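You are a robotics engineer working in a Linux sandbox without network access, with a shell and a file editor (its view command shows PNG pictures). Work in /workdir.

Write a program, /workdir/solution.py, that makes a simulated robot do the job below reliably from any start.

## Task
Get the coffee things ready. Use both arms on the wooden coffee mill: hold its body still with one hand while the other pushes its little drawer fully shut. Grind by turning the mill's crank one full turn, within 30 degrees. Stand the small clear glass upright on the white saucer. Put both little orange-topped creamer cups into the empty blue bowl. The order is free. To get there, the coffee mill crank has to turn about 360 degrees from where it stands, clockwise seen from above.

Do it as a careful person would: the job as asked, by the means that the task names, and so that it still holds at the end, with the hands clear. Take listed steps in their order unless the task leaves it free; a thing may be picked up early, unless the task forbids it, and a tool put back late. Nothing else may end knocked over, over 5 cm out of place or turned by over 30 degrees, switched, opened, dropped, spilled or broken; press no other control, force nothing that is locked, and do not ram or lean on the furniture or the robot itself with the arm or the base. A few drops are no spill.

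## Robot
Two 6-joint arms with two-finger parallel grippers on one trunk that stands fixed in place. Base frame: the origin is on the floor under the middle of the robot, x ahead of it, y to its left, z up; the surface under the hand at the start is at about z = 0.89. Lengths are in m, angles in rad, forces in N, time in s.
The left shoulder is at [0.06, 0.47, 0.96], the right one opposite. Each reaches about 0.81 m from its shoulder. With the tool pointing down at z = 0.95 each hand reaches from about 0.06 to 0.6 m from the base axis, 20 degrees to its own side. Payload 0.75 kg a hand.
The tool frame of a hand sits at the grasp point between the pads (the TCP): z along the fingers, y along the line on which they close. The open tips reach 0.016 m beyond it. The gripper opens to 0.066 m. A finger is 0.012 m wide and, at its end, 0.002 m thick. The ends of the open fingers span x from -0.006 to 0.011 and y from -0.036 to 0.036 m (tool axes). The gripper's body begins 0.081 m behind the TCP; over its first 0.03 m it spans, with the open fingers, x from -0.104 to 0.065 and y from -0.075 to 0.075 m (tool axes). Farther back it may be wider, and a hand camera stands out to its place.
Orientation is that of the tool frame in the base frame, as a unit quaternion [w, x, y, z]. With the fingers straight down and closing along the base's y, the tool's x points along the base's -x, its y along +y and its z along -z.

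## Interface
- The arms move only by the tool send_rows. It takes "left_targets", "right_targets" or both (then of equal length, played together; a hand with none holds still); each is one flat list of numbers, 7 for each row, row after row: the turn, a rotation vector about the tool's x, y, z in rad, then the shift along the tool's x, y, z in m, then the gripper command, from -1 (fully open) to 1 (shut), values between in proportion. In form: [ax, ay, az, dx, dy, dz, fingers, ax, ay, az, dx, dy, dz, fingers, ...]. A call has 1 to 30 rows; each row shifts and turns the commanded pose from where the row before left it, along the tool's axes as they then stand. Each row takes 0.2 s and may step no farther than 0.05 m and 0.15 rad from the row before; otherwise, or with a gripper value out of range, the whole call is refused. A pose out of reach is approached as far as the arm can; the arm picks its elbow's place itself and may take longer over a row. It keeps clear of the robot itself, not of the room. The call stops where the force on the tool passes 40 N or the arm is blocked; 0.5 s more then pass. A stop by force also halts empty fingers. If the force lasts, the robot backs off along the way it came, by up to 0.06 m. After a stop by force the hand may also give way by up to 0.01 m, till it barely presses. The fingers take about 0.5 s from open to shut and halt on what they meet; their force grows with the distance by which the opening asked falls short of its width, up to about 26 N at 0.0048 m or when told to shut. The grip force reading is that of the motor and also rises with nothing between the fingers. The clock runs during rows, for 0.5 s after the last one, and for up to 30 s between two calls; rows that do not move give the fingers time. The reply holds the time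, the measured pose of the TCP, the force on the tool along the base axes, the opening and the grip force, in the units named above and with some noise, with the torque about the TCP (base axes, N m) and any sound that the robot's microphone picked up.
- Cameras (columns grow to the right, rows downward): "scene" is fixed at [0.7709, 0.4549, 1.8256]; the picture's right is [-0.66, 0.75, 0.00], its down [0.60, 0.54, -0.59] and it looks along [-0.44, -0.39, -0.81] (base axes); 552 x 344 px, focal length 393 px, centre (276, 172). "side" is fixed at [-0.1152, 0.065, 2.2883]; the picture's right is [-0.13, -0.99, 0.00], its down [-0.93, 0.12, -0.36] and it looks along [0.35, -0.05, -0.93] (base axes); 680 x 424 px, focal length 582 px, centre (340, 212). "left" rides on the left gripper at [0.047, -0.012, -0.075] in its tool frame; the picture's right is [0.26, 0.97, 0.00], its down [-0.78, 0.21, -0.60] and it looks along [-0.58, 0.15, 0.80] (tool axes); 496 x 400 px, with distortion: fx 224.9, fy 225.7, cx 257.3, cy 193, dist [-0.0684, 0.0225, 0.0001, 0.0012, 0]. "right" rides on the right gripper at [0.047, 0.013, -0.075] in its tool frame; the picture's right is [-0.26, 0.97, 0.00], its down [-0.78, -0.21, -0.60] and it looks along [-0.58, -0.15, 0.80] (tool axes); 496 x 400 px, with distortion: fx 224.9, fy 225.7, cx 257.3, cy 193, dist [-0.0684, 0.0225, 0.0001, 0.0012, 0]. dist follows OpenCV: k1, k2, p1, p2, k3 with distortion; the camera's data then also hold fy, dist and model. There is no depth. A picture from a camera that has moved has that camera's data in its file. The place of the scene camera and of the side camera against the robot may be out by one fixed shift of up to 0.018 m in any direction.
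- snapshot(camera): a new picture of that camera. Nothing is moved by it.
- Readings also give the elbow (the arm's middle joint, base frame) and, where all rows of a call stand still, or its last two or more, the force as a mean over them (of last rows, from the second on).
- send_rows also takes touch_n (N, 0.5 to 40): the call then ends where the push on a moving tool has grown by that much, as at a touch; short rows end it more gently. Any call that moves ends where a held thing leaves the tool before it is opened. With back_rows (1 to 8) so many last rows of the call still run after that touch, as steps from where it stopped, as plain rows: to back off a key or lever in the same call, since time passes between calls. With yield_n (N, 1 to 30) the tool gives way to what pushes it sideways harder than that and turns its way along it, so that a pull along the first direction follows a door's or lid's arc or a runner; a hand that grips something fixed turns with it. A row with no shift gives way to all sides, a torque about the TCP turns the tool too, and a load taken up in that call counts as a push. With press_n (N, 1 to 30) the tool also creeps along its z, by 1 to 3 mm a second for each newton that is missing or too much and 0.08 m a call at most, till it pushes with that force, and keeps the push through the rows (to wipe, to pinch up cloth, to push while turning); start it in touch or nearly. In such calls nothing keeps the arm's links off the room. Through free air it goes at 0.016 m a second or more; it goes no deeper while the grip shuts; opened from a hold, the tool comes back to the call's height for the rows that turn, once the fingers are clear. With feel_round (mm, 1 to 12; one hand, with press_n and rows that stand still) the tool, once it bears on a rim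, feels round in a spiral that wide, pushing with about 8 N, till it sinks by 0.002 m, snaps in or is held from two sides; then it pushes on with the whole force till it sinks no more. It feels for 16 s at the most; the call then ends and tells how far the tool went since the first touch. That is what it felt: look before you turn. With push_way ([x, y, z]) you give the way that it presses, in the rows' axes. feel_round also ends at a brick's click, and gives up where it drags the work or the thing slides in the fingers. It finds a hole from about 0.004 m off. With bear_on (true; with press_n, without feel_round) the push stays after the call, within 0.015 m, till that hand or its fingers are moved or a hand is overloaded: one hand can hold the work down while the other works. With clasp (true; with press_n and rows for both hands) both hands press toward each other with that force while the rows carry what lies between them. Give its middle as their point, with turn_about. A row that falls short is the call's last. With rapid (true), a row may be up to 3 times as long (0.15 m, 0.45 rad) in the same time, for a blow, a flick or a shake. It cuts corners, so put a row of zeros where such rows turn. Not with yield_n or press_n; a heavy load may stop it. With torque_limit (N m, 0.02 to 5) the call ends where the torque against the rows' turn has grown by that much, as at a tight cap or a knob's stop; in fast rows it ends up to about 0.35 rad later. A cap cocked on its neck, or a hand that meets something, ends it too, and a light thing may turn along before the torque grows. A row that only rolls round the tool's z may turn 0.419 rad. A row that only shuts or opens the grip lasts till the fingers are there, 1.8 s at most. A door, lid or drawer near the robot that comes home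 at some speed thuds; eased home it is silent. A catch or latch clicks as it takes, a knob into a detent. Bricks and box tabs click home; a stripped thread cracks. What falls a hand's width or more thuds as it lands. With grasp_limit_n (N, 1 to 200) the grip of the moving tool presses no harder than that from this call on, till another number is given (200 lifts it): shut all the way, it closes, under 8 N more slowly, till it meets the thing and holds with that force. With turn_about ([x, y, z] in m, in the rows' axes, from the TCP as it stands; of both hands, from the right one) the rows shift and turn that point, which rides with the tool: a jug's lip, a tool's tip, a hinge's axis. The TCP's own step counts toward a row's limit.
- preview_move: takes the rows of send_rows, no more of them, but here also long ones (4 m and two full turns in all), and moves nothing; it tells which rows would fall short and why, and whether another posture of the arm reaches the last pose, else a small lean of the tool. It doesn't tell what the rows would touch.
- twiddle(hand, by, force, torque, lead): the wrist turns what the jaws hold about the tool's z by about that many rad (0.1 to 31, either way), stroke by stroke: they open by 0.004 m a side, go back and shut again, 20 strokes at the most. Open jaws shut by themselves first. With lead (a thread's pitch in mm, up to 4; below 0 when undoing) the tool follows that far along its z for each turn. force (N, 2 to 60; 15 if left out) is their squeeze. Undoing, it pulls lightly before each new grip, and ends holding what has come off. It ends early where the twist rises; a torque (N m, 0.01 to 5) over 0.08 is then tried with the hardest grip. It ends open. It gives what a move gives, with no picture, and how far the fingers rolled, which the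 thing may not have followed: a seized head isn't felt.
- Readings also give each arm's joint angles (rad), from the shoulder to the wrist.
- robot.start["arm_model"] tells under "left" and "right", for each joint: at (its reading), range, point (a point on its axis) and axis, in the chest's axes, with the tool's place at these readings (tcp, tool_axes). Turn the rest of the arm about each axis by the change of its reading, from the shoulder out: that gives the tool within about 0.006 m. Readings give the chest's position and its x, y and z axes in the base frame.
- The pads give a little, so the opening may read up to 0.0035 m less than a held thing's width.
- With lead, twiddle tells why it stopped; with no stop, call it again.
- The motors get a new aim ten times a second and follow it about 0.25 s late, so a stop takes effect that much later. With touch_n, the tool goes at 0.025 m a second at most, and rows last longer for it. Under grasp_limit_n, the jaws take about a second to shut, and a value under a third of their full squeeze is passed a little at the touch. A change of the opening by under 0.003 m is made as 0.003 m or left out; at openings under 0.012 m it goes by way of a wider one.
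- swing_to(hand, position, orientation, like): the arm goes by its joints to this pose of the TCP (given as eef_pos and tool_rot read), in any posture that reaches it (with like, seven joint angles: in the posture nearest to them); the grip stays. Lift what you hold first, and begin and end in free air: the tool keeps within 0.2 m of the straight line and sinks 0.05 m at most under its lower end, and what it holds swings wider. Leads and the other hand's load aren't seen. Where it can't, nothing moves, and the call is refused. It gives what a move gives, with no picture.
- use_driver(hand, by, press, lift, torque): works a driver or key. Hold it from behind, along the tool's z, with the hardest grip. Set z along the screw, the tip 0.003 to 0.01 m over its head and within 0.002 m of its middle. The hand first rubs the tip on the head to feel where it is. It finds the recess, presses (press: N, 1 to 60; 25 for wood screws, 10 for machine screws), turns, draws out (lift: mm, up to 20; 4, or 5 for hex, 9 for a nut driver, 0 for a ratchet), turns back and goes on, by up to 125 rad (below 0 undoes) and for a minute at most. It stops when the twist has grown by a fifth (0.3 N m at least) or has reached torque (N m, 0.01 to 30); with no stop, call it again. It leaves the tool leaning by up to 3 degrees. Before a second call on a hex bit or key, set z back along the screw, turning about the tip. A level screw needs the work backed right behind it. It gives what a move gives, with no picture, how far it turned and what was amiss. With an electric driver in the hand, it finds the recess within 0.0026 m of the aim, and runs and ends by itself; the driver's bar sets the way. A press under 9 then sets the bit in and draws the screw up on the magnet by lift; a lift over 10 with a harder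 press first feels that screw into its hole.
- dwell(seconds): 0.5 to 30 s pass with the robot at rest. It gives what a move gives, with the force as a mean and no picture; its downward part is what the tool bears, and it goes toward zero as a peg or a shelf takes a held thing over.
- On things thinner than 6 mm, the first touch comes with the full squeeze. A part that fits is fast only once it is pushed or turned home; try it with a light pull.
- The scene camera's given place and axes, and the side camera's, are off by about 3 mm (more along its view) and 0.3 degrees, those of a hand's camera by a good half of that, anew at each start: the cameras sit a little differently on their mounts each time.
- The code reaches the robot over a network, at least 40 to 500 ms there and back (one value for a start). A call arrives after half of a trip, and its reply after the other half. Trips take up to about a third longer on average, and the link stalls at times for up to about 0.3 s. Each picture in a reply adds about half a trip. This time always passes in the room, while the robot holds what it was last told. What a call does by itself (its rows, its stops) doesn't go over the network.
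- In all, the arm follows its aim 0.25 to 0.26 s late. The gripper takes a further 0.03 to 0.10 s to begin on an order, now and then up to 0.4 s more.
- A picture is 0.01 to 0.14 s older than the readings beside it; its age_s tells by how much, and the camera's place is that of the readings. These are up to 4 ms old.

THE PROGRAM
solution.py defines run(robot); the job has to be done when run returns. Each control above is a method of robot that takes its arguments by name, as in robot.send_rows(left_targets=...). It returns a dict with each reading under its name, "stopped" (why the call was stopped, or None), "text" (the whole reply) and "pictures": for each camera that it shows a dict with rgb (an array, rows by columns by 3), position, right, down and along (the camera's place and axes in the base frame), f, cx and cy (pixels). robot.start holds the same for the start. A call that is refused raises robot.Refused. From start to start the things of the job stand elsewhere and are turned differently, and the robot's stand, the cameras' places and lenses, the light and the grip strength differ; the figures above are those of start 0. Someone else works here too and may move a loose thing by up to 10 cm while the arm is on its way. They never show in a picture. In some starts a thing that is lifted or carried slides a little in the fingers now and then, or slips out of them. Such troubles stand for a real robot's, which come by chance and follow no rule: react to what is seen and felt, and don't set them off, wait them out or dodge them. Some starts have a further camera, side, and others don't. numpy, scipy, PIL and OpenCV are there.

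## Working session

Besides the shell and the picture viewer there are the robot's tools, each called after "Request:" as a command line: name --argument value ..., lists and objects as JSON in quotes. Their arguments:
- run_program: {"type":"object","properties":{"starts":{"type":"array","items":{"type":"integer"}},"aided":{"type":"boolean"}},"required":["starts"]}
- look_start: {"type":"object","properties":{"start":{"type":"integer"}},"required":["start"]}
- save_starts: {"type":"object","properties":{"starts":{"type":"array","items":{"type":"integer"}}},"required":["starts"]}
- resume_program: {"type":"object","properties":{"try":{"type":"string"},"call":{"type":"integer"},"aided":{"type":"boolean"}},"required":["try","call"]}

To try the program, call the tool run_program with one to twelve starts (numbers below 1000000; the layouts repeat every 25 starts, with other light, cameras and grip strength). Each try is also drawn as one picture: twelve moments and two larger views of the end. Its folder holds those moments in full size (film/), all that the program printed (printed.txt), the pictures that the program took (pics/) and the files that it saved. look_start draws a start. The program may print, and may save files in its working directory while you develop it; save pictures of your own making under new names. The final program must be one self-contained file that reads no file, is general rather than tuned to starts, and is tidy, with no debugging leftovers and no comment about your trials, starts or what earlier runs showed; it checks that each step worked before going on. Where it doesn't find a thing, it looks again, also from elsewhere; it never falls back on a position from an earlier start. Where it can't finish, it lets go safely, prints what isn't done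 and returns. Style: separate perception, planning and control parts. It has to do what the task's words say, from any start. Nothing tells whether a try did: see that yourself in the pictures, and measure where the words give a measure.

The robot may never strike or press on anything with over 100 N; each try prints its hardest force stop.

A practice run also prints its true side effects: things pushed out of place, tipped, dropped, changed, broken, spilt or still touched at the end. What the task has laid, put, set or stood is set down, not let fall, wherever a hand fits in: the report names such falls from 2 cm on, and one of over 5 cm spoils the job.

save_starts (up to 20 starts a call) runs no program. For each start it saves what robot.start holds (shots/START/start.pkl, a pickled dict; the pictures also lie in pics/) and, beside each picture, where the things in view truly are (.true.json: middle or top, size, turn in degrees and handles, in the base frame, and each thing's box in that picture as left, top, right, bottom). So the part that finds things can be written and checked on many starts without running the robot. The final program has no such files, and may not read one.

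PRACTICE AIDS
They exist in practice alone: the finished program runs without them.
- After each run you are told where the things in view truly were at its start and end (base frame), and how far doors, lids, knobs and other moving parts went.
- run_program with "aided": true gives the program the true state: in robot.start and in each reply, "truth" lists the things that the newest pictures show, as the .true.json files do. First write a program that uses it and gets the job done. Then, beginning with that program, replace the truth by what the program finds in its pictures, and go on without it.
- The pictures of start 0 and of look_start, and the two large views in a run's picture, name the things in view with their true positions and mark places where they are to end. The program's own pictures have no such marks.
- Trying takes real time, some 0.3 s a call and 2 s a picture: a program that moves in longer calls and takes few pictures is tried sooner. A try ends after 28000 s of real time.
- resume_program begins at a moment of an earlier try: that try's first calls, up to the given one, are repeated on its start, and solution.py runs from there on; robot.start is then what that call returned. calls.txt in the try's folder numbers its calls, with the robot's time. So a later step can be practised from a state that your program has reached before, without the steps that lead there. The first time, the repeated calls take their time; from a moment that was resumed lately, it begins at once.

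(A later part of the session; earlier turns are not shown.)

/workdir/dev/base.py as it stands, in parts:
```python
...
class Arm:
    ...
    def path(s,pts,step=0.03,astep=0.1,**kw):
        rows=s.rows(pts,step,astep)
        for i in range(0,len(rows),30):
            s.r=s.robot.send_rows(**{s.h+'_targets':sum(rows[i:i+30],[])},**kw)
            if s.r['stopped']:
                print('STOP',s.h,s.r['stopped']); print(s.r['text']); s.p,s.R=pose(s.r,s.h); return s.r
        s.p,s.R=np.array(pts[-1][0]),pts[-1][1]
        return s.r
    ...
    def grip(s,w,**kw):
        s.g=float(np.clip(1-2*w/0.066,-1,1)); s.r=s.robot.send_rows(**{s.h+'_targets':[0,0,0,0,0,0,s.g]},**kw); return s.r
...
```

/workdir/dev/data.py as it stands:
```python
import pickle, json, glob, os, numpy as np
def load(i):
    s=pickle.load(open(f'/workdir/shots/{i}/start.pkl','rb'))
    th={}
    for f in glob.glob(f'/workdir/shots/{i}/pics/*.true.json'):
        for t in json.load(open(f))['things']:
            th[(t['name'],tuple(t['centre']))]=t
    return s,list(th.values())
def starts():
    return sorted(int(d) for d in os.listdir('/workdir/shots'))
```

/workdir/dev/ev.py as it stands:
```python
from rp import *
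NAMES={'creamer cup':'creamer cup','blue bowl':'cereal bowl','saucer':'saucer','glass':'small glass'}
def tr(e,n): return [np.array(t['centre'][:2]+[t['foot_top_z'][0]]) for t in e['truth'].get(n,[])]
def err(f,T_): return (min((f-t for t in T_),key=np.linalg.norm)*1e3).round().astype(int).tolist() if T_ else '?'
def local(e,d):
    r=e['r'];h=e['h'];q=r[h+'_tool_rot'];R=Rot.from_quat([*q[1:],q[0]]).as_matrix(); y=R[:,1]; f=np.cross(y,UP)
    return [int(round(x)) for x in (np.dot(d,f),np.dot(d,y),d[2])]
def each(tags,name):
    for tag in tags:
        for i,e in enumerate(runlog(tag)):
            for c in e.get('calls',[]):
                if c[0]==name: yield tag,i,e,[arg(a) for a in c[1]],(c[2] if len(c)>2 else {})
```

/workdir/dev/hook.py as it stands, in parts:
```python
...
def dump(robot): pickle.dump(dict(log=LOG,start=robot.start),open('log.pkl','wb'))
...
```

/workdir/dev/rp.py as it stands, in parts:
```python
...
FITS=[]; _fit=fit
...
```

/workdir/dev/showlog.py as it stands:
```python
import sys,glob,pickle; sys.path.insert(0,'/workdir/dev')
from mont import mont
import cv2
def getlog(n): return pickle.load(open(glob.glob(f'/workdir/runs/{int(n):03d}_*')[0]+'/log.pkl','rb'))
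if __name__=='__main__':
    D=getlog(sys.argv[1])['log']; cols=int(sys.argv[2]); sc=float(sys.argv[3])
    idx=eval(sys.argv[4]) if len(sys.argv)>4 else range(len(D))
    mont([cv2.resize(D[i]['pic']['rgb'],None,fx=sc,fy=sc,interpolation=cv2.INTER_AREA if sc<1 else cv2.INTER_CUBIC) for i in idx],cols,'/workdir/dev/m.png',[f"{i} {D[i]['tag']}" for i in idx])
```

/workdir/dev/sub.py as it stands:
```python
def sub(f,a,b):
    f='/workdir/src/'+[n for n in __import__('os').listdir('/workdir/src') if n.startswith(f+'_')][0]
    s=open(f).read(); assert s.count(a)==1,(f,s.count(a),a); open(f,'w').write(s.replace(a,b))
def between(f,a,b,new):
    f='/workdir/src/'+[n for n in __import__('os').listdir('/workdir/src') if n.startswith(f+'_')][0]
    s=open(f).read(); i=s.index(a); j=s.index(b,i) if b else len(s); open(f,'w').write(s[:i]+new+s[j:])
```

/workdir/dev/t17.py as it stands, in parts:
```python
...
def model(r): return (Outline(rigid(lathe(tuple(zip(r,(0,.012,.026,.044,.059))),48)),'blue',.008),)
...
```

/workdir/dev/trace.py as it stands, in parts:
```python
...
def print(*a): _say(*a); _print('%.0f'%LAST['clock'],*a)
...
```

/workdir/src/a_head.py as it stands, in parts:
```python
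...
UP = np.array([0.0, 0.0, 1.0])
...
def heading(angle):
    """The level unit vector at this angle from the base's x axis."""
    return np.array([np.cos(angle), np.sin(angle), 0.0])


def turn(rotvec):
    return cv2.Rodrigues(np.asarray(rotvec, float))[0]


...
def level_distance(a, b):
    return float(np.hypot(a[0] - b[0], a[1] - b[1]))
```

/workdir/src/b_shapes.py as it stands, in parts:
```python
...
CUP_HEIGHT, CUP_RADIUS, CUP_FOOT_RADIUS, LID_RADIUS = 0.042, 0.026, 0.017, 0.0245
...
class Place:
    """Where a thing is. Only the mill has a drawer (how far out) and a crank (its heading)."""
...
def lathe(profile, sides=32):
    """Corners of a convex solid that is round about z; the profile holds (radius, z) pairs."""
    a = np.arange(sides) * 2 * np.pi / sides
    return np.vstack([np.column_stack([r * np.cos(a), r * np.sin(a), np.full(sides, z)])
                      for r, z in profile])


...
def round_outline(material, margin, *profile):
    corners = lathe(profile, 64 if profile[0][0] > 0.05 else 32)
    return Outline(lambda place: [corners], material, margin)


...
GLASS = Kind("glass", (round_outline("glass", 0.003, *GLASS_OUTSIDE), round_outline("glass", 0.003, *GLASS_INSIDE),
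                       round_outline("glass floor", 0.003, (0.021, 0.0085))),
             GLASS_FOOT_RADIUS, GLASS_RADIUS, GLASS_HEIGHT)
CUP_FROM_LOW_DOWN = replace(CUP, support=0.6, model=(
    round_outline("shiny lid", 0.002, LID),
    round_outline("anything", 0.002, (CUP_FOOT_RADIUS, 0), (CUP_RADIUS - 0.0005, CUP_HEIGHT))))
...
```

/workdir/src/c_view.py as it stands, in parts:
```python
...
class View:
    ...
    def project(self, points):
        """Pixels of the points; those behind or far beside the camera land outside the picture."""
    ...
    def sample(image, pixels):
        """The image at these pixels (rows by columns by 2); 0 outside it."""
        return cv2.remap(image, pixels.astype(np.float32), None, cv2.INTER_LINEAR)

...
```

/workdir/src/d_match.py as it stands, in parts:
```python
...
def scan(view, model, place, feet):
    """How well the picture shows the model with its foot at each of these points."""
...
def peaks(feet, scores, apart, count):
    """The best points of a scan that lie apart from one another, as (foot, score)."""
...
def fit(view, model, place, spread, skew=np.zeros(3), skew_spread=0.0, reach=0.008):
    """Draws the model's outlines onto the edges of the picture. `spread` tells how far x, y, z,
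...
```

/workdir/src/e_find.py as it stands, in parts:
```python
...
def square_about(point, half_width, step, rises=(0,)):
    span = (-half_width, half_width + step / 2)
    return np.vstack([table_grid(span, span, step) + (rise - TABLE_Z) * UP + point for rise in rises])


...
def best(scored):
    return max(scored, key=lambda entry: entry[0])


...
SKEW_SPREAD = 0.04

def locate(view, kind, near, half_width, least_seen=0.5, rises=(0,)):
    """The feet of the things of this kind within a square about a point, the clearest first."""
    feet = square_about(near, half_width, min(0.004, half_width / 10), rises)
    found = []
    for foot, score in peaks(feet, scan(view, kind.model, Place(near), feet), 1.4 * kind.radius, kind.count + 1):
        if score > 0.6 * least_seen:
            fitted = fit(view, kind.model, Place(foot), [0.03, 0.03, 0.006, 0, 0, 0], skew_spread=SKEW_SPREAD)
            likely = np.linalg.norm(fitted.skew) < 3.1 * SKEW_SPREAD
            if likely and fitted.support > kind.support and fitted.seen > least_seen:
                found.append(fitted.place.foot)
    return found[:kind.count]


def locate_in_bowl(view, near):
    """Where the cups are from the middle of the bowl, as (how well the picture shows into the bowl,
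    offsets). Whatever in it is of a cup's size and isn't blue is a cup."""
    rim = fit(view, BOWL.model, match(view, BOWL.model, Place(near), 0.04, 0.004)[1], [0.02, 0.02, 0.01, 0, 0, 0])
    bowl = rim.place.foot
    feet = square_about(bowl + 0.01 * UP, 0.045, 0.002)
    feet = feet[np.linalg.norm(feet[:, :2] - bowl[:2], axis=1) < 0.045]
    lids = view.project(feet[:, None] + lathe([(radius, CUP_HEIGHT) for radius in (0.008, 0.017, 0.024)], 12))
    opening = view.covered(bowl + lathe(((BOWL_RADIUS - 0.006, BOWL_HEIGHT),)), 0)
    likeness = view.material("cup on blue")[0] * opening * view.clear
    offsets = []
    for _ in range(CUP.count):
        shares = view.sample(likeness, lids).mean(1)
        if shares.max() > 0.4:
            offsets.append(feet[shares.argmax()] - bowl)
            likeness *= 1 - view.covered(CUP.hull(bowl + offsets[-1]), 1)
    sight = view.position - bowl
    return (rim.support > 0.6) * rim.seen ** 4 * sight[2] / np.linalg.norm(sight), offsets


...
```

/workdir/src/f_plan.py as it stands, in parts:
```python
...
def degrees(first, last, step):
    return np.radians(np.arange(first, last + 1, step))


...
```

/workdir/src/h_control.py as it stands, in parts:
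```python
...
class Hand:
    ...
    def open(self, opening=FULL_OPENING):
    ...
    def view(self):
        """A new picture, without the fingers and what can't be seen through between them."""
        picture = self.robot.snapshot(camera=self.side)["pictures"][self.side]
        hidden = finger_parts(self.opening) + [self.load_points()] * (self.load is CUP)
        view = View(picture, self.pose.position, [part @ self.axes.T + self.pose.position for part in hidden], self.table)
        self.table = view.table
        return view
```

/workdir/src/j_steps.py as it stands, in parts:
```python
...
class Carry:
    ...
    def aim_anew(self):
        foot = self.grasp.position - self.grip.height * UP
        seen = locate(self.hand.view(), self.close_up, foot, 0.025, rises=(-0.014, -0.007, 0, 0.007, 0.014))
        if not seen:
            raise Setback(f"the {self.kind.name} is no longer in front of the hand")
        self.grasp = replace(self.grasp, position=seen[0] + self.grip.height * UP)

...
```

```bash
cd /workdir; cat dev/rp.py dev/t28.py
```

```text
from lib import *
KINDS={k.name:k for k in (CUP,BOWL,SAUCER,GLASS)}; KINDS.update(low=CUP_FROM_LOW_DOWN,on=GLASS_ON_SAUCER)
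_c={}
def runlog(tag):
    if tag not in _c:
        n,s=tag.split('_'); _c[tag]=pickle.load(open(f'/workdir/runs/{int(n):03d}_start{s}/log.pkl','rb'))['log']
    return _c[tag]
FITS=[]; _fit=fit
def fit(view,model,*a,**k):
    r=_fit(view,model,*a,**k); FITS.append((model,r,a[0])); return r
import lib; lib.fit=fit
def arg(a): return KINDS[a] if isinstance(a,str) else Place(**a) if isinstance(a,dict) else a
def replay(tag,i):
    e=runlog(tag)[i]; v=hv(e); FITS.clear(); res=[]
    for c in e.get('calls',[]):
        res.append((c[0],getattr(lib,c[0])(v,*map(arg,c[1]),**(c[2] if len(c)>2 else {}))))
    return e,v,res
if __name__=='__main__':
    ims=[];labs=[]
    for spec in sys.argv[3:]:
        tag,idx=spec.split(':')
        for i in eval('['+idx+']'):
            e,v,res=replay(tag,i)
            print(tag,i,[(n,r is not None and not (isinstance(r,list) and not r)) for n,r in res],[('%.2f %.2f'%(f.support,f.seen),np.degrees(f.skew).round(1).tolist(),((f.place.foot-p.foot)*1e3).round().tolist()) for m,f,p in FITS])
            im=overlay(v,[(m,f.place,f.skew,(0,255,0)) for m,f,p in FITS]+[(m,p,np.zeros(3),(255,0,0)) for m,f,p in FITS],2)
            im=im[:int(800*.75)]
            ims.append(cv2.resize(im,None,fx=float(sys.argv[2])/2,fy=float(sys.argv[2])/2,interpolation=cv2.INTER_AREA)[::-1,::-1].copy()); labs.append(f'{tag} {i}')
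    mont(ims,int(sys.argv[1]),'/workdir/dev/m.png',labs)
from ev import *
import os
tags=[os.path.basename(d).replace('start','') for d in sorted(glob.glob('/workdir/runs/0[12]*_*')) if int(os.path.basename(d)[:3])>=15]
OLD=replace(CUP,model=(round_outline("shiny lid", 0.005, LID),),support=.55)
rows=[]
for tag,i,e,a,k in each(tags,'locate'):
    kind,near,hw=a
    if kind is not CUP_FROM_LOW_DOWN: continue
    v=hv(e); feet = square_about(near, hw, min(0.004, hw / 10))
    foot,score=(peaks(feet, scan(v, kind.model, Place(near), feet), 1.4 * kind.radius, 1) or [(near,0)])[0]
    f=fit(v, kind.model, Place(foot), [0.03, 0.03, 0.006, 0, 0, 0], skew_spread=SKEW_SPREAD)
    o=None; Tt=tr(e,'creamer cup')
    d=local(e,(f.place.foot-near)*1e3)
    rows.append((tag,i,round(float(score),2),round(f.support,2),round(float(np.degrees(np.linalg.norm(f.skew))),1),err(f.place.foot,Tt),d))
A=np.array([r[2:5] for r in rows]); print(len(rows),'score/support/skew pct',np.percentile(A,[0,5,50,95,100],axis=0).T)
D=np.array([r[6] for r in rows if r[6]]); print('diff to old median',np.median(D,0),'mad',np.median(abs(D-np.median(D,0)),0))
for r in rows:
    if r[2]<.6 or r[3]<.7 or r[4]>5 or np.abs(r[6]).max()>9: print(r)
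```

```bash
cd /workdir/dev; python rp.py 3 1.1 20_11:6,7,13 20_9:14 20_7:6 20_23:6,7,13,14
```

```text
20_11 6 [('locate', True)] [('0.66 1.00', [0.3, -4.8, -0.1], [37.0, -8.0, -4.0]), ('0.71 1.00', [1.2, 2.1, 0.2], [5.0, 2.0, -2.0]), ('0.40 1.00', [1.4, -6.9, 0.0], [-14.0, 17.0, 17.0])]
20_11 7 [('locate', False)] [('0.53 1.00', [1.2, -8.8, -0.0], [19.0, 2.0, 3.0]), ('0.39 1.00', [1.0, -5.9, -0.1], [13.0, -4.0, -8.0])]
20_11 13 [('locate', False)] [('0.60 1.00', [0.6, -6.7, 0.1], [12.0, 0.0, 7.0]), ('0.59 1.00', [0.6, -1.9, -0.5], [15.0, -5.0, 3.0]), ('0.38 1.00', [2.2, -5.7, -0.0], [-21.0, 13.0, 17.0])]
20_9 14 [('locate', True)] [('0.61 1.00', [1.9, -6.8, -0.2], [15.0, 3.0, 6.0]), ('0.74 1.00', [1.3, -0.4, 0.3], [14.0, -5.0, -8.0])]
20_7 6 [('locate', False)] []
20_23 6 [('locate', True)] [('0.88 1.00', [3.7, -1.6, -0.1], [-8.0, 14.0, 7.0])]
20_23 7 [('locate', False)] []
20_23 13 [('locate', True)] [('0.71 1.00', [4.3, 0.0, -0.7], [-6.0, 7.0, 2.0])]
20_23 14 [('locate', True)] [('0.79 1.00', [4.1, -0.4, -0.1], [0.0, 3.0, -0.0]), ('0.76 1.00', [4.1, -0.2, -0.0], [-25.0, 28.0, 13.0]), ('0.65 0.88', [-0.1, -6.7, -0.3], [-6.0, 11.0, 5.0])]
```

View /workdir/dev/m.png

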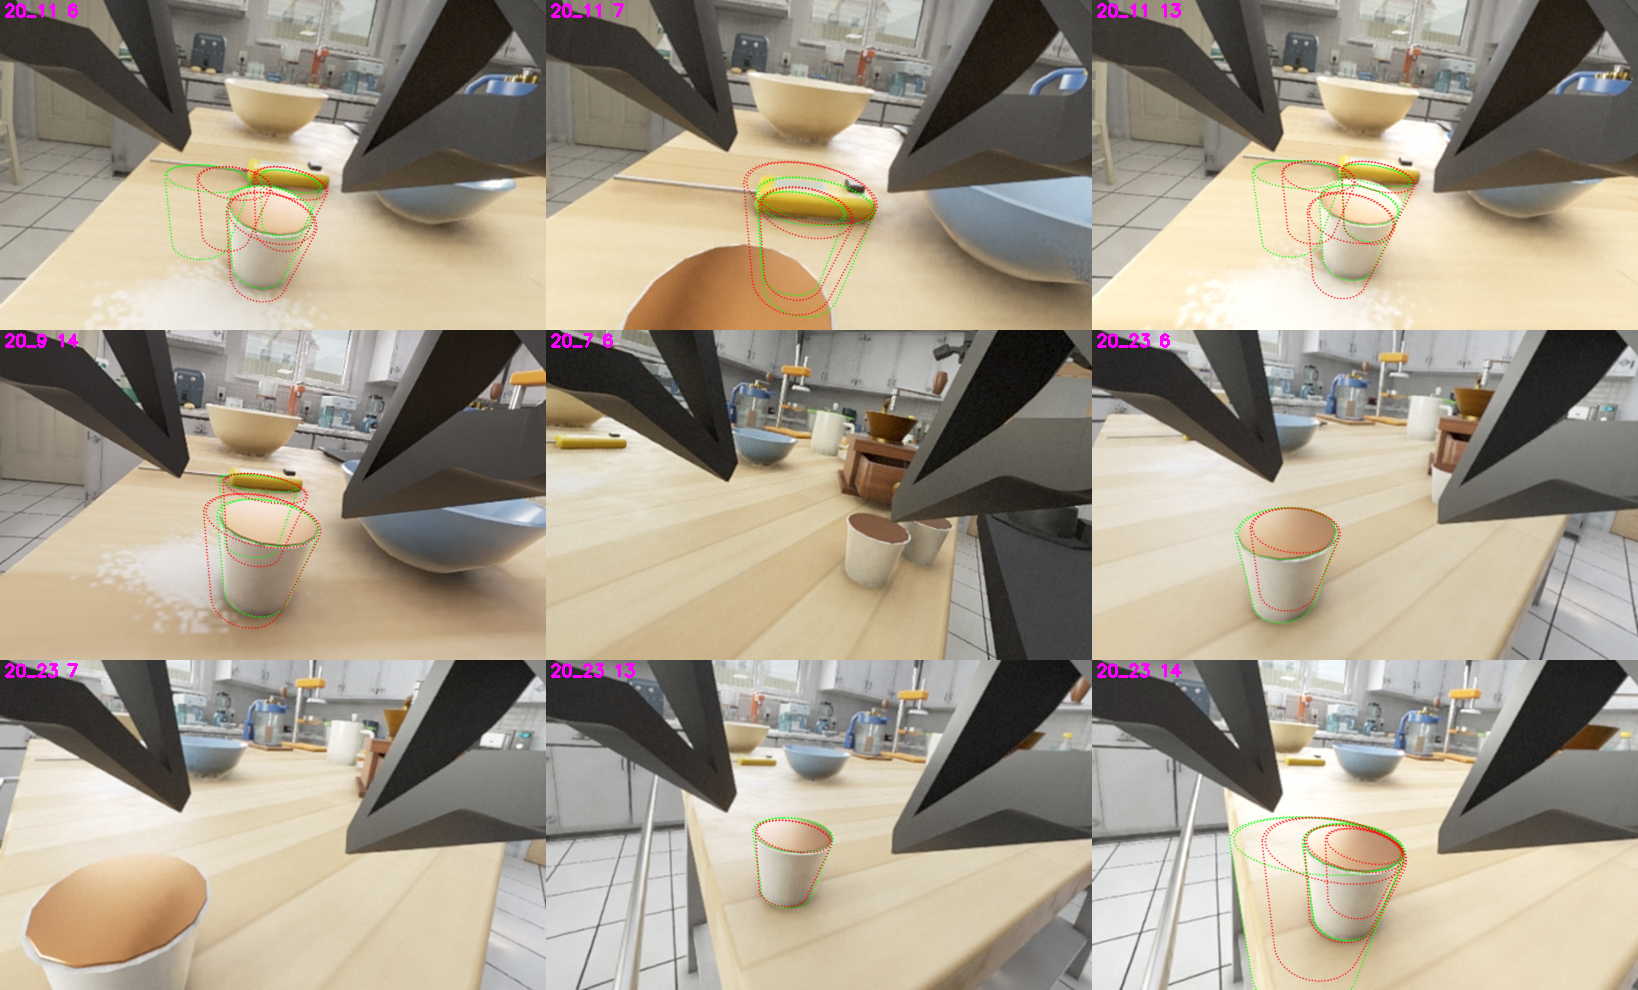

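```bash
cd /workdir/dev; cat lib.py ev.py; ls ../runs | tr '\n' ' '
```

```text
import sys,glob,time,pickle; sys.path.insert(0,'/workdir/dev')
for _f in sorted(glob.glob('/workdir/src/*.py')): exec(compile(open(_f).read(),_f,'exec'))
from data import load,starts
from showlog import getlog,mont
np.set_printoptions(precision=4,suppress=True,linewidth=160)
def T(th,n): return [np.array(t['centre'][:2]+[.89]) for t in th if t['name']==n]
def overlay(view,items,sc=2,gamma=.7,crop=None):
    im=cv2.resize((255*np.clip((view.rgb-4)/255.,0,1)**gamma).astype(np.uint8),None,fx=sc,fy=sc,interpolation=cv2.INTER_CUBIC); allp=[]
    for model,place,skew,col in items:
        piv=view.position if view.tcp is None else view.tcp
        for o in model:
            parts=[(p-piv)@turn(skew)+piv for p in outline_corners(o,place)]
            px,_=outline_pixels(view,np.vstack(parts),trace(view,parts,3)); allp.append(px)
            for u in px: cv2.circle(im,tuple(np.round(np.clip((u+.5)*sc-.5,-1e4,1e4)*16).astype(int).tolist()),11,col,-1,cv2.LINE_AA,4)
    if crop:
        c=np.clip(np.vstack(allp).mean(0)*sc,0,np.array(im.shape[1::-1])).astype(int); im=np.pad(im,((crop,crop),(crop,crop),(0,0)))[c[1]+crop//2:c[1]+crop//2+crop,c[0]+crop//2:c[0]+crop//2+crop]
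    return im
from scipy.spatial.transform import Rotation as Rot
def hv(e):
    r=e['r'];h=e['h'];q=r[h+'_tool_rot'];R=Rot.from_quat([*q[1:],q[0]]).as_matrix();p=np.array(r[h+'_eef_pos'])
    return View(e['pic'],p,[f@R.T+p for f in finger_parts(r[h+'_gripper_width'])])
from rp import *
NAMES={'creamer cup':'creamer cup','blue bowl':'cereal bowl','saucer':'saucer','glass':'small glass'}
def tr(e,n): return [np.array(t['centre'][:2]+[t['foot_top_z'][0]]) for t in e['truth'].get(n,[])]
def err(f,T_): return (min((f-t for t in T_),key=np.linalg.norm)*1e3).round().astype(int).tolist() if T_ else '?'
def local(e,d):
    r=e['r'];h=e['h'];q=r[h+'_tool_rot'];R=Rot.from_quat([*q[1:],q[0]]).as_matrix(); y=R[:,1]; f=np.cross(y,UP)
    return [int(round(x)) for x in (np.dot(d,f),np.dot(d,y),d[2])]
def each(tags,name):
    for tag in tags:
        for i,e in enumerate(runlog(tag)):
            for c in e.get('calls',[]):
                if c[0]==name: yield tag,i,e,[arg(a) for a in c[1]],(c[2] if len(c)>2 else {})
003_start0 004_start0 005_start0 006_start4 007_start4 009_start3 009_start4 010_start1 010_start8 011_start12 011_start20 011_start8 012_start20 012_start8 013_start0 014_start0 015_start0 015_start3 016_start0 016_start3 016_start6 016_start9 017_start11 017_start23 017_start3 017_start7 018_start1 018_start10 018_start11 018_start13 018_start2 018_start23 018_start5 018_start7 019_start11 019_start17 019_start22 019_start23 019_start7 019_start9 020_start11 020_start16 020_start17 020_start23 020_start3 020_start6 020_start7 020_start9 
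```

```bash
cd /workdir/dev; cat > t30.py <<'E'
# colour statistics of the cup's faces in low close-ups
from ev import *
import os
tags=[os.path.basename(d).replace('start','') for d in sorted(glob.glob('/workdir/runs/0[12]*_*')) if int(os.path.basename(d)[:3])>=15]
rows=[];ims=[];labs=[]
for tag,i,e,a,k in each(tags,'locate'):
    kind,near,hw=a
    if kind is not CUP_FROM_LOW_DOWN: continue
    v=hv(e); Tt=tr(e,'creamer cup')
    if not Tt: continue
    t=min(Tt,key=lambda p:np.linalg.norm(p-near))
    if np.linalg.norm(t-near)>.035: print('moved',tag,i); continue
    feet=square_about(t,.016,.002,(-.014,-.007,0,.007,.014))
    c=[_fit for _fit in (fit(v,kind.model,Place(f),[.03,.03,.006,0,0,0],skew_spread=SKEW_SPREAD) for f,s in peaks(feet,scan(v,kind.model,Place(t),feet),.008,4))]
    f=max(c,key=lambda f:f.support-2*np.linalg.norm(f.skew))
    rows.append((tag,i,f))
    to=v.position-f.place.foot; a0=np.arctan2(to[1],to[0])
    body=np.array([np.interp(z,(0,.042),(.017,.0245))*heading(a0+da)+z*UP for z in (.008,.016,.024,.032) for da in np.radians([-60,-30,0,30,60])])
    lid=lathe([(.008,.042),(.016,.042)],8)
    P=lambda pts:v.project((f.place.foot+pts-v.tcp)@turn(f.skew)+v.tcp)[None]
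    sh=cv2.GaussianBlur(v.rgb,(0,0),.7)/v.table; red,green,blue=sh.transpose(2,0,1)
    M=np.dstack([np.log(green),np.log(red/green),np.log(blue/green)]).astype(np.float32)
    b=v.sample(M,P(body))[0]; l=v.sample(M,P(lid))[0]
    q=lambda x:'%5.2f %5.2f'%tuple(np.percentile(x,[10,90]))
    print('%-7s %2d sup %.2f sk %.1f'%(tag,i,f.support,np.degrees(np.linalg.norm(f.skew))),'| body L',q(b[:,0]),'cool',q(b[:,2]-b[:,1]),'| lid L',q(l[:,0]),'red',q(l[:,1]),'cool',q(l[:,2]-l[:,1]),err(f.place.foot,Tt))
pickle.dump([(t,i,f.place.foot,f.skew,f.support) for t,i,f in rows],open('cupgt.pkl','wb'))
E
python t30.py > o0.txt; wc -l o0.txt; grep moved o0.txt; grep -v moved o0.txt | awk 'NR%3==0' | cut -c1-150
```

```text
149 o0.txt
moved 017_11 4
moved 017_11 5
moved 018_10 4
moved 019_23 15
moved 020_11 7
moved 020_23 6
moved 020_23 7
moved 020_7 6
015_0    9 sup 0.91 sk 1.5 | body L -0.51 -0.03 cool -0.17  0.01 | lid L -0.32 -0.30 red  0.25  0.25 cool -0.62 -0.56 [0, -1, 1]
015_3    5 sup 0.85 sk 0.8 | body L -0.60 -0.01 cool -0.09  0.01 | lid L -0.80 -0.30 red  0.17  0.32 cool -0.49 -0.18 [-11, -11, 0]
015_3   16 sup 0.83 sk 0.9 | body L -0.62 -0.08 cool -0.08  0.03 | lid L -0.70 -0.45 red  0.26  0.35 cool -0.62 -0.42 [-10, -12, 1]
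016_0    5 sup 0.93 sk 1.8 | body L -0.65 -0.11 cool -0.16 -0.04 | lid L -0.29 -0.22 red  0.21  0.24 cool -0.57 -0.44 [-1, 0, 1]
016_3    4 sup 0.82 sk 0.9 | body L -0.64 -0.08 cool -0.07  0.03 | lid L -0.71 -0.44 red  0.26  0.36 cool -0.63 -0.41 [-10, -12, 1]
016_3   10 sup 0.87 sk 0.6 | body L -0.67 -0.09 cool -0.10 -0.02 | lid L -0.91 -0.22 red  0.14  0.35 cool -0.56 -0.18 [-9, -10, 4]
016_6    9 sup 0.95 sk 1.4 | body L -0.59  0.07 cool -0.08  0.07 | lid L -0.80 -0.44 red  0.23  0.31 cool -0.43 -0.33 [2, 0, -1]
016_9    5 sup 0.81 sk 1.0 | body L -0.61  0.04 cool -0.11  0.11 | lid L -0.93 -0.70 red  0.35  0.36 cool -0.55 -0.49 [-2, 1, 2]
017_11   9 sup 0.95 sk 1.1 | body L -0.37  0.12 cool  0.00  0.27 | lid L -1.14 -0.86 red  0.27  0.35 cool -0.52 -0.33 [2, 7, 1]
017_11  15 sup 0.95 sk 1.1 | body L -0.48  0.10 cool -0.06  0.23 | lid L -1.12 -0.90 red  0.08  0.19 cool -0.12  0.06 [0, 7, 2]
017_23  12 sup 0.90 sk 6.7 | body L -0.62 -0.11 cool -0.17 -0.04 | lid L -0.58 -0.51 red  0.32  0.33 cool -0.67 -0.63 [-1, 15, -5]
017_23  18 sup 0.92 sk 5.0 | body L -0.52  0.04 cool -0.14  0.11 | lid L -0.63 -0.47 red  0.30  0.35 cool -0.66 -0.56 [0, 11, 0]
017_3    9 sup 0.91 sk 3.6 | body L -0.60 -0.04 cool -0.11  0.03 | lid L -0.57 -0.32 red  0.21  0.32 cool -0.57 -0.37 [-3, 3, 6]
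017_7    5 sup 0.65 sk 3.0 | body L -0.78 -0.06 cool -0.11  0.03 | lid L  0.19  0.28 red -0.06 -0.02 cool  0.17  0.25 [3, 0, 1]
017_7   14 sup 0.91 sk 3.0 | body L -0.27  0.14 cool  0.05  0.20 | lid L -1.11 -1.01 red  0.34  0.37 cool -0.56 -0.47 [4, 3, -5]
017_7   22 sup 0.92 sk 3.2 | body L -0.48  0.03 cool -0.02  0.12 | lid L -0.59 -0.54 red  0.33  0.35 cool -0.64 -0.60 [7, -8, 2]
018_1    9 sup 0.90 sk 1.2 | body L -0.40  0.03 cool -0.16  0.10 | lid L -0.39 -0.36 red  0.26  0.29 cool -0.68 -0.60 [5, -5, -1]
018_10   9 sup 0.83 sk 2.2 | body L -0.60 -0.06 cool -0.23 -0.01 | lid L -0.75 -0.60 red  0.40  0.42 cool -0.82 -0.77 [-1, -1, 1]
018_11   4 sup 0.69 sk 2.8 | body L -0.31  0.10 cool -0.05  0.20 | lid L  0.04  0.20 red -0.01  0.06 cool -0.04  0.17 [-3, 0, 6]
018_11  12 sup 0.91 sk 3.4 | body L -0.61 -0.08 cool -0.15 -0.05 | lid L -0.87 -0.75 red  0.39  0.41 cool -0.81 -0.75 [-4, -7, 0]
018_13   5 sup 0.90 sk 2.9 | body L -0.71 -0.09 cool -0.13  0.01 | lid L -0.40 -0.36 red  0.28  0.30 cool -0.62 -0.53 [4, 2, -2]
018_2    4 sup 0.90 sk 3.3 | body L -0.54  0.08 cool -0.18  0.10 | lid L -0.55 -0.39 red  0.31  0.37 cool -0.75 -0.62 [3, -4, 0]
018_2   10 sup 0.90 sk 2.8 | body L -0.49  0.09 cool -0.15  0.14 | lid L -0.55 -0.50 red  0.32  0.33 cool -0.71 -0.63 [3, -3, 0]
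018_23   9 sup 0.91 sk 4.5 | body L -0.48  0.06 cool -0.10  0.14 | lid L -0.95 -0.81 red  0.39  0.43 cool -0.75 -0.67 [3, 10, 0]
018_5    5 sup 0.81 sk 1.6 | body L -0.56  0.00 cool -0.13  0.04 | lid L -0.19  0.05 red  0.06  0.19 cool -0.43 -0.13 [0, 3, -1]
018_7    4 sup 0.93 sk 2.3 | body L -0.52 -0.04 cool -0.15  0.06 | lid L -0.75 -0.64 red  0.34  0.36 cool -0.60 -0.52 [-7, -2, -3]
018_7   10 sup 0.89 sk 2.0 | body L -0.47  0.09 cool  0.02  0.12 | lid L -0.95 -0.82 red  0.26  0.31 cool -0.42 -0.30 [-5, 2, -4]
019_11  16 sup 0.70 sk 2.5 | body L -0.30  0.13 cool -0.02  0.23 | lid L  0.00  0.17 red -0.11  0.05 cool -0.08  0.26 [-2, 0, 6]
019_17  13 sup 0.91 sk 2.3 | body L -0.43  0.02 cool -0.10  0.06 | lid L -0.81 -0.68 red  0.33  0.36 cool -0.63 -0.55 [-3, -3, 0]
019_22   7 sup 0.92 sk 0.9 | body L -0.66 -0.08 cool -0.20  0.07 | lid L -0.67 -0.59 red  0.30  0.31 cool -0.49 -0.43 [-2, 3, -1]
019_23   6 sup 0.90 sk 3.5 | body L -0.45  0.06 cool -0.12  0.15 | lid L -0.88 -0.77 red  0.33  0.36 cool -0.60 -0.51 [5, -2, 10]
019_23  21 sup 0.79 sk 3.4 | body L -0.38  0.18 cool -0.00  0.18 | lid L -1.14 -0.96 red  0.40  0.44 cool -0.68 -0.62 [3, 8, 0]
019_7    7 sup 0.92 sk 1.7 | body L -0.58 -0.01 cool -0.16  0.08 | lid L -0.86 -0.74 red  0.28  0.31 cool -0.45 -0.37 [-6, -2, -3]
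019_9    6 sup 0.79 sk 0.8 | body L -0.58  0.04 cool -0.13  0.10 | lid L -0.77 -0.60 red  0.35  0.38 cool -0.62 -0.57 [-1, 1, 3]
019_9   14 sup 0.75 sk 1.3 | body L -0.64  0.15 cool -0.07  0.29 | lid L  0.12  0.24 red -0.04  0.03 cool -0.02  0.18 [-3, 2, 3]
019_9   25 sup 0.78 sk 1.6 | body L -0.55  0.15 cool -0.05  0.29 | lid L -0.09  0.12 red  0.02  0.13 cool -0.24 -0.02 [-2, 2, 4]
020_11  13 sup 0.71 sk 2.4 | body L -0.31  0.11 cool -0.02  0.20 | lid L  0.05  0.20 red -0.11  0.04 cool -0.03  0.26 [-3, 0, 7]
020_16   6 sup 0.94 sk 2.4 | body L -0.75 -0.12 cool -0.04  0.02 | lid L -0.44 -0.16 red  0.13  0.26 cool -0.42 -0.17 [1, 3, 3]
020_16  14 sup 0.91 sk 1.5 | body L -0.66 -0.10 cool -0.15  0.02 | lid L -0.87 -0.66 red  0.31  0.35 cool -0.55 -0.45 [-7, 1, -1]
020_17  13 sup 0.91 sk 2.5 | body L -0.42  0.03 cool -0.03  0.11 | lid L -0.73 -0.60 red  0.29  0.33 cool -0.50 -0.41 [-3, -1, -2]
020_23  14 sup 0.80 sk 4.1 | body L -0.53  0.07 cool -0.09  0.17 | lid L -0.55  0.03 red  0.04  0.27 cool -0.39 -0.01 [7, -1, 9]
020_3    6 sup 0.83 sk 0.4 | body L -0.63 -0.01 cool -0.04  0.04 | lid L -0.35 -0.16 red  0.14  0.24 cool -0.41 -0.22 [-10, -10, 4]
020_3   14 sup 0.91 sk 3.5 | body L -0.72 -0.07 cool -0.12  0.03 | lid L -0.67 -0.12 red  0.10  0.31 cool -0.50 -0.11 [-4, 5, 5]
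020_6   13 sup 0.86 sk 1.3 | body L -0.52  0.00 cool -0.09  0.03 | lid L -0.21  0.10 red  0.06  0.20 cool -0.39 -0.13 [1, 1, -1]
020_7   13 sup 0.93 sk 2.0 | body L -0.37  0.07 cool -0.06  0.13 | lid L -0.89 -0.80 red  0.26  0.29 cool -0.40 -0.32 [-5, 3, -2]
020_9    6 sup 0.76 sk 1.1 | body L -0.50  0.04 cool -0.10  0.16 | lid L -0.97 -0.75 red  0.36  0.39 cool -0.57 -0.51 [-1, 1, 2]
020_9   14 sup 0.71 sk 1.5 | body L -0.57  0.16 cool -0.06  0.29 | lid L  0.11  0.25 red -0.04  0.03 cool -0.04  0.16 [-3, 2, 3]
```

```bash
cd /workdir/dev; python - <<'E'
from sub import *
between('e','def locate(view, kind, near','def locate_in_bowl','''def fit_round(view, kind, foot):
    return fit(view, kind.model, Place(foot), [0.03, 0.03, 0.006, 0, 0, 0], skew_spread=SKEW_SPREAD)


def credible(fitted, kind, least_seen=0.5):
    likely = np.linalg.norm(fitted.skew) < 3.1 * SKEW_SPREAD
    return likely and fitted.support > kind.support and fitted.seen > least_seen


def locate(view, kind, near, half_width, least_seen=0.5):
    """The feet of the things of this kind within a square about a point, the clearest first."""
    feet = square_about(near, half_width, min(0.004, half_width / 10))
    tops = peaks(feet, scan(view, kind.model, Place(near), feet), 1.4 * kind.radius, kind.count + 1)
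    fits = [fit_round(view, kind, foot) for foot, score in tops if score > 0.6 * least_seen]
    return [fitted.place.foot for fitted in fits if credible(fitted, kind, least_seen)][:kind.count]


def locate_ahead(view, kind, near):
    """The foot of a thing that is expected right before the fingers, or None. From so low down
    other things line up with it, so a match counts for less the farther off it is."""
    def rated(fitted):
        surprise = np.sum(((fitted.place.foot - near) / 0.015) ** 2) + np.sum((fitted.skew / SKEW_SPREAD) ** 2) / 2
        return fitted.support - 0.03 * surprise, fitted.place.foot

    feet = square_about(near, 0.025, 0.0025, np.linspace(-0.014, 0.014, 5))
    tops = peaks(feet, scan(view, kind.model, Place(near), feet), 0.012, 6)
    fits = [fit_round(view, kind, foot) for foot in [near] + [foot for foot, _ in tops]]
    rating, foot = best([(0, None)] + [rated(fitted) for fitted in fits if credible(fitted, kind)])
    return foot if rating > 0.55 else None


''')
sub('j','''        seen = locate(self.hand.view(), self.close_up, foot, 0.025, rises=(-0.014, -0.007, 0, 0.007, 0.014))
        if not seen:
''','''        seen = locate_ahead(self.hand.view(), self.close_up, foot)
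        if seen is None:
''')
sub('j','position=seen[0] + self.grip.height * UP)','position=seen + self.grip.height * UP)')
E
cat > t31.py <<'E'
# locate_ahead on all logged close-ups
from ev import *
import os
tags=[os.path.basename(d).replace('start','') for d in sorted(glob.glob('/workdir/runs/0[12]*_*')) if int(os.path.basename(d)[:3])>=15]
GT={(t,i):f for t,i,f,s,u in pickle.load(open('cupgt.pkl','rb'))}
n=0;t0=time.time()
for name in ('locate','locate_ahead'):
  for tag,i,e,a,k in each(tags,name):
    kind,near=a[:2]
    if name=='locate' and not(kind is CUP_FROM_LOW_DOWN or (kind is GLASS and a[2]==.025)): continue
    v=hv(e); FITS.clear(); r=locate_ahead(v,kind,near); n+=1
    Tt=tr(e,NAMES[kind.name])
    best_=[f for m,f,p in FITS if r is not None and f.place.foot is r]
    d=None if r is None else np.linalg.norm(r-GT[tag,i])*1e3 if (tag,i) in GT else -1
    if r is None or d>3 or d<0 or best_[0].support<.72:
        print(tag,i,kind.name,None if r is None else (err(r,Tt),'d %.0f'%d,'sup %.2f sk %.1f'%(best_[0].support,np.degrees(np.linalg.norm(best_[0].skew))),((r-near)*1e3).round().tolist()),'near',err(near,Tt))
print(n,(time.time()-t0)/n)
E
python t31.py
```

```text
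015_0 61 glass ([-5, 1, 9], 'd -1', 'sup 0.92 sk 1.9', [-2.0, 1.0, 2.0]) near [-4, 0, 7]
015_0 62 glass ([-5, 1, 7], 'd -1', 'sup 0.90 sk 2.5', [1.0, -0.0, -1.0]) near [-6, 1, 8]
015_3 43 glass ([-2, 6, 3], 'd -1', 'sup 0.92 sk 3.0', [-4.0, 3.0, 4.0]) near [2, 3, -1]
015_3 44 glass ([-3, 8, 3], 'd -1', 'sup 0.99 sk 2.3', [-1.0, 2.0, 2.0]) near [-3, 6, 2]
015_3 49 glass ([-2, 6, 3], 'd -1', 'sup 0.91 sk 2.8', [-4.0, 4.0, 4.0]) near [2, 2, -1]
015_3 50 glass ([-3, 9, 3], 'd -1', 'sup 0.97 sk 2.4', [-1.0, 2.0, 2.0]) near [-2, 6, 2]
015_3 55 glass ([-3, 5, 4], 'd -1', 'sup 0.91 sk 2.8', [-4.0, 3.0, 5.0]) near [2, 2, -1]
015_3 56 glass ([-4, 7, 5], 'd -1', 'sup 0.96 sk 1.9', [-1.0, 2.0, 3.0]) near [-3, 5, 2]
016_0 40 glass ([-5, 0, 9], 'd -1', 'sup 0.94 sk 1.4', [-1.0, 1.0, 2.0]) near [-3, 0, 7]
016_0 41 glass ([-5, 1, 7], 'd -1', 'sup 0.90 sk 2.4', [1.0, 0.0, -2.0]) near [-6, 0, 8]
016_3 55 glass ([-2, 6, 5], 'd -1', 'sup 0.90 sk 2.4', [-4.0, 5.0, 5.0]) near [1, 2, 0]
016_3 56 glass ([-3, 8, 5], 'd -1', 'sup 0.97 sk 1.8', [-1.0, 2.0, 2.0]) near [-3, 6, 2]
016_6 4 creamer cup ([5, 3, -4], 'd 6', 'sup 0.93 sk 1.0', [2.0, -1.0, -0.0]) near [2, 3, -3]
016_6 52 glass ([-1, -5, 2], 'd -1', 'sup 0.83 sk 2.3', [1.0, -4.0, 1.0]) near [-2, 0, 1]
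016_6 53 glass ([2, -6, 1], 'd -1', 'sup 0.88 sk 2.3', [3.0, -2.0, -2.0]) near [-1, -5, 2]
016_9 46 glass ([-6, -2, 3], 'd -1', 'sup 0.98 sk 1.2', [-1.0, 1.0, -0.0]) near [-5, -2, 3]
016_9 47 glass ([-6, -2, 1], 'd -1', 'sup 0.95 sk 1.7', [1.0, -0.0, -2.0]) near [-6, -2, 3]
017_11 4 creamer cup None near [-31, 90, 0]
017_11 5 creamer cup None near [-4, 59, 18]
017_11 78 glass ([-4, -2, 5], 'd -1', 'sup 0.94 sk 1.4', [-1.0, -3.0, 1.0]) near [-2, 1, 4]
017_11 79 glass ([-2, -3, 3], 'd -1', 'sup 0.90 sk 1.7', [2.0, -0.0, -0.0]) near [-4, -2, 3]
017_23 49 glass ([-4, 6, 1], 'd -1', 'sup 0.81 sk 3.0', [-0.0, 0.0, 0.0]) near [-4, 6, 1]
017_23 50 glass ([-4, 6, 2], 'd -1', 'sup 0.92 sk 2.8', [0.0, 0.0, 0.0]) near [-4, 6, 2]
017_3 43 glass ([-2, 6, 3], 'd -1', 'sup 0.92 sk 2.8', [-3.0, 3.0, 4.0]) near [0, 3, -1]
017_3 44 glass ([-3, 8, 3], 'd -1', 'sup 0.98 sk 2.3', [-0.0, 2.0, 1.0]) near [-3, 5, 2]
017_7 5 creamer cup ([3, 0, 1], 'd 0', 'sup 0.66 sk 3.1', [-1.0, -0.0, 1.0]) near [4, 0, 1]
017_7 22 creamer cup ([8, -8, -1], 'd 3', 'sup 0.93 sk 2.9', [-1.0, -1.0, 3.0]) near [8, -7, -4]
017_7 48 glass ([-3, 8, 3], 'd -1', 'sup 0.92 sk 2.0', [-4.0, 5.0, -1.0]) near [1, 4, 4]
017_7 49 glass ([-2, 9, -1], 'd -1', 'sup 0.86 sk 2.4', [1.0, 0.0, -5.0]) near [-2, 9, 4]
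018_1 38 glass ([9, -1, 8], 'd -1', 'sup 0.94 sk 2.2', [8.0, 5.0, 9.0]) near [1, -6, -1]
018_1 39 glass ([9, 1, 6], 'd -1', 'sup 0.83 sk 2.2', [1.0, 2.0, 4.0]) near [7, -1, 2]
018_10 4 creamer cup None near [49, 46, -2]
018_10 9 creamer cup ([1, 0, -3], 'd 5', 'sup 0.86 sk 2.8', [2.0, 0.0, -3.0]) near [-1, 0, 1]
018_10 48 glass ([0, 0, 3], 'd -1', 'sup 0.88 sk 1.3', [-0.0, 1.0, 1.0]) near [0, -1, 2]
018_10 49 glass ([1, 0, 3], 'd -1', 'sup 0.87 sk 1.0', [2.0, -0.0, 0.0]) near [-1, 0, 2]
018_11 4 creamer cup ([-3, 0, 6], 'd 0', 'sup 0.70 sk 2.8', [-5.0, -1.0, 5.0]) near [2, 1, 1]
018_11 13 creamer cup ([-3, -5, -4], 'd 4', 'sup 0.91 sk 2.9', [1.0, 1.0, -1.0]) near [-4, -6, -3]
018_11 108 glass ([-7, 0, 1], 'd -1', 'sup 0.94 sk 0.9', [-5.0, -1.0, -3.0]) near [-3, 1, 4]
018_11 109 glass ([-7, -1, -1], 'd -1', 'sup 0.91 sk 0.6', [-0.0, -1.0, -2.0]) near [-7, 0, 1]
018_13 40 glass ([-6, -10, -2], 'd -1', 'sup 0.93 sk 1.9', [-1.0, -5.0, -4.0]) near [-5, -5, 2]
018_13 41 glass ([-5, -10, 0], 'd -1', 'sup 0.87 sk 1.9', [1.0, -1.0, 2.0]) near [-6, -10, -2]
018_2 40 glass ([-2, -4, -1], 'd -1', 'sup 0.97 sk 2.5', [-2.0, 2.0, 0.0]) near [1, -6, -1]
018_2 41 glass ([-2, -2, -2], 'd -1', 'sup 0.90 sk 2.3', [1.0, 2.0, 1.0]) near [-2, -4, -3]
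018_23 107 glass ([-5, 6, 2], 'd -1', 'sup 0.78 sk 2.7', [-1.0, -0.0, 0.0]) near [-4, 6, 1]
018_23 108 glass ([-5, 7, 2], 'd -1', 'sup 0.94 sk 2.6', [1.0, 1.0, 1.0]) near [-6, 5, 1]
018_5 44 glass ([-1, -6, -9], 'd -1', 'sup 0.87 sk 1.7', [3.0, -4.0, -2.0]) near [-3, -2, -7]
018_5 45 glass ([2, -8, -9], 'd -1', 'sup 0.89 sk 1.5', [3.0, -1.0, -1.0]) near [-1, -6, -9]
018_7 112 glass ([-2, 8, 5], 'd -1', 'sup 0.91 sk 1.2', [-3.0, 6.0, 1.0]) near [1, 3, 4]
018_7 113 glass ([-3, 10, 4], 'd -1', 'sup 0.82 sk 1.2', [-0.0, 1.0, -1.0]) near [-2, 9, 4]
019_11 11 creamer cup ([-3, 0, 6], 'd 1', 'sup 0.72 sk 2.7', [-5.0, -0.0, 6.0]) near [3, 0, 0]
019_11 16 creamer cup ([-1, 0, 5], 'd 1', 'sup 0.71 sk 3.1', [-4.0, -1.0, 4.0]) near [3, 1, 1]
019_23 15 creamer cup None near [49, 13, -3]
020_11 7 creamer cup None near [62, -25, 10]
020_11 13 creamer cup ([-2, 0, 5], 'd 1', 'sup 0.71 sk 2.9', [-4.0, -0.0, 5.0]) near [2, 1, 0]
020_11 19 creamer cup ([-3, 0, 6], 'd 0', 'sup 0.70 sk 2.9', [-0.0, 0.0, 0.0]) near [-3, 0, 6]
020_23 6 creamer cup ([7, -6, 9], 'd -1', 'sup 0.88 sk 4.0', [10.0, 39.0, 14.0]) near [-3, -46, -6]
020_23 7 creamer cup None near [12, -64, 9]
020_6 13 creamer cup ([3, 0, -4], 'd 4', 'sup 0.87 sk 1.1', [-2.0, -4.0, 0.0]) near [5, 4, -5]
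020_7 6 creamer cup None near [20, 81, -4]
189 0.1750763938540504
```

```bash
cd /workdir/dev; cat > t32.py <<'E'
from ev import *
import os
tags=[os.path.basename(d).replace('start','') for d in sorted(glob.glob('/workdir/runs/0[12]*_*')) if int(os.path.basename(d)[:3])>=15]
GT={(t,i):f for t,i,f,s,u in pickle.load(open('cupgt.pkl','rb'))}
body=CUP_FROM_LOW_DOWN.model[1]
M={'old':CUP_FROM_LOW_DOWN.model,'any':(round_outline("anything",.002,(.025,CUP_HEIGHT)),body),'any26':(round_outline("anything",.002,(.0258,CUP_HEIGHT)),body),
   'both':(CUP_FROM_LOW_DOWN.model[0],body,round_outline("anything",.002,(.025,CUP_HEIGHT)))}
E_=[(tag,i,e,a[1],hv(e)) for tag,i,e,a,k in each(tags,'locate') if a[0] is CUP_FROM_LOW_DOWN]
rng=np.random.default_rng(0)
for name,m in M.items():
    kind=replace(CUP_FROM_LOW_DOWN,model=m); sup=[];dd=[];neg=[]
    for tag,i,e,near,v in E_:
        def go(near):
            FITS.clear(); r=locate_ahead(v,kind,near)
            if r is None: return None,0,0
            f=[f for _,f,p in FITS if f.place.foot is r][0]
            return r,f.support,f.support-.03*(np.sum(((r-near)/.015)**2)+np.sum((f.skew/.04)**2)/2)
        if (tag,i) in GT:
            r,s,q=go(near); sup.append((s,q))
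            if r is None: print('  miss',tag,i)
            else: dd.append(local(e,(r-GT[tag,i])*1e3))
            if len(neg)<70:
                a=rng.uniform(0,6.28); p=near+rng.uniform(.06,.09)*heading(a)
                if np.linalg.norm(p-v.position)>.08 and all(level_distance(p,t)>.055 for t in tr(e,'creamer cup')): neg.append(go(p)[2])
    dd=np.array(dd)
    print(name,'support',np.percentile([s for s,q in sup],[0,3,10,50]),'rating',np.percentile([q for s,q in sup],[0,3,10,50]),'diff mean',dd.mean(0),'sd',dd.std(0),'max',abs(dd).max(0),'neg',np.sort(neg)[-5:].round(2))
E
python t32.py
```

```text
old support [0.6559 0.7134 0.7547 0.8957] rating [0.619  0.6802 0.7311 0.8647] diff mean [ 0.1418  0.0284 -0.2057] sd [0.566  0.2043 0.7295] max [4 1 4] neg [0.   0.   0.   0.62 0.67]
  miss 020_9 14
any support [0.     0.7419 0.8344 0.9078] rating [0.     0.7241 0.8044 0.8771] diff mean [ 1.1714  0.0429 -0.0643] sd [1.2418 0.584  1.1965] max [6 3 6] neg [0.62 0.62 0.66 0.66 0.68]
  miss 019_9 14
  miss 020_9 14
any26 support [0.     0.7147 0.8117 0.8854] rating [0.     0.6947 0.7727 0.8598] diff mean [ 3.1871  0.3237 -0.5468] sd [2.0968 1.0609 2.1732] max [11  7  8] neg [0.   0.   0.61 0.61 0.64]
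both support [0.6926 0.7739 0.8027 0.9235] rating [0.6145 0.7386 0.7766 0.8919] diff mean [ 0.766   0.0071 -0.4468] sd [1.0827 0.3261 1.2851] max [5 2 6] neg [0.   0.   0.   0.57 0.59]
```

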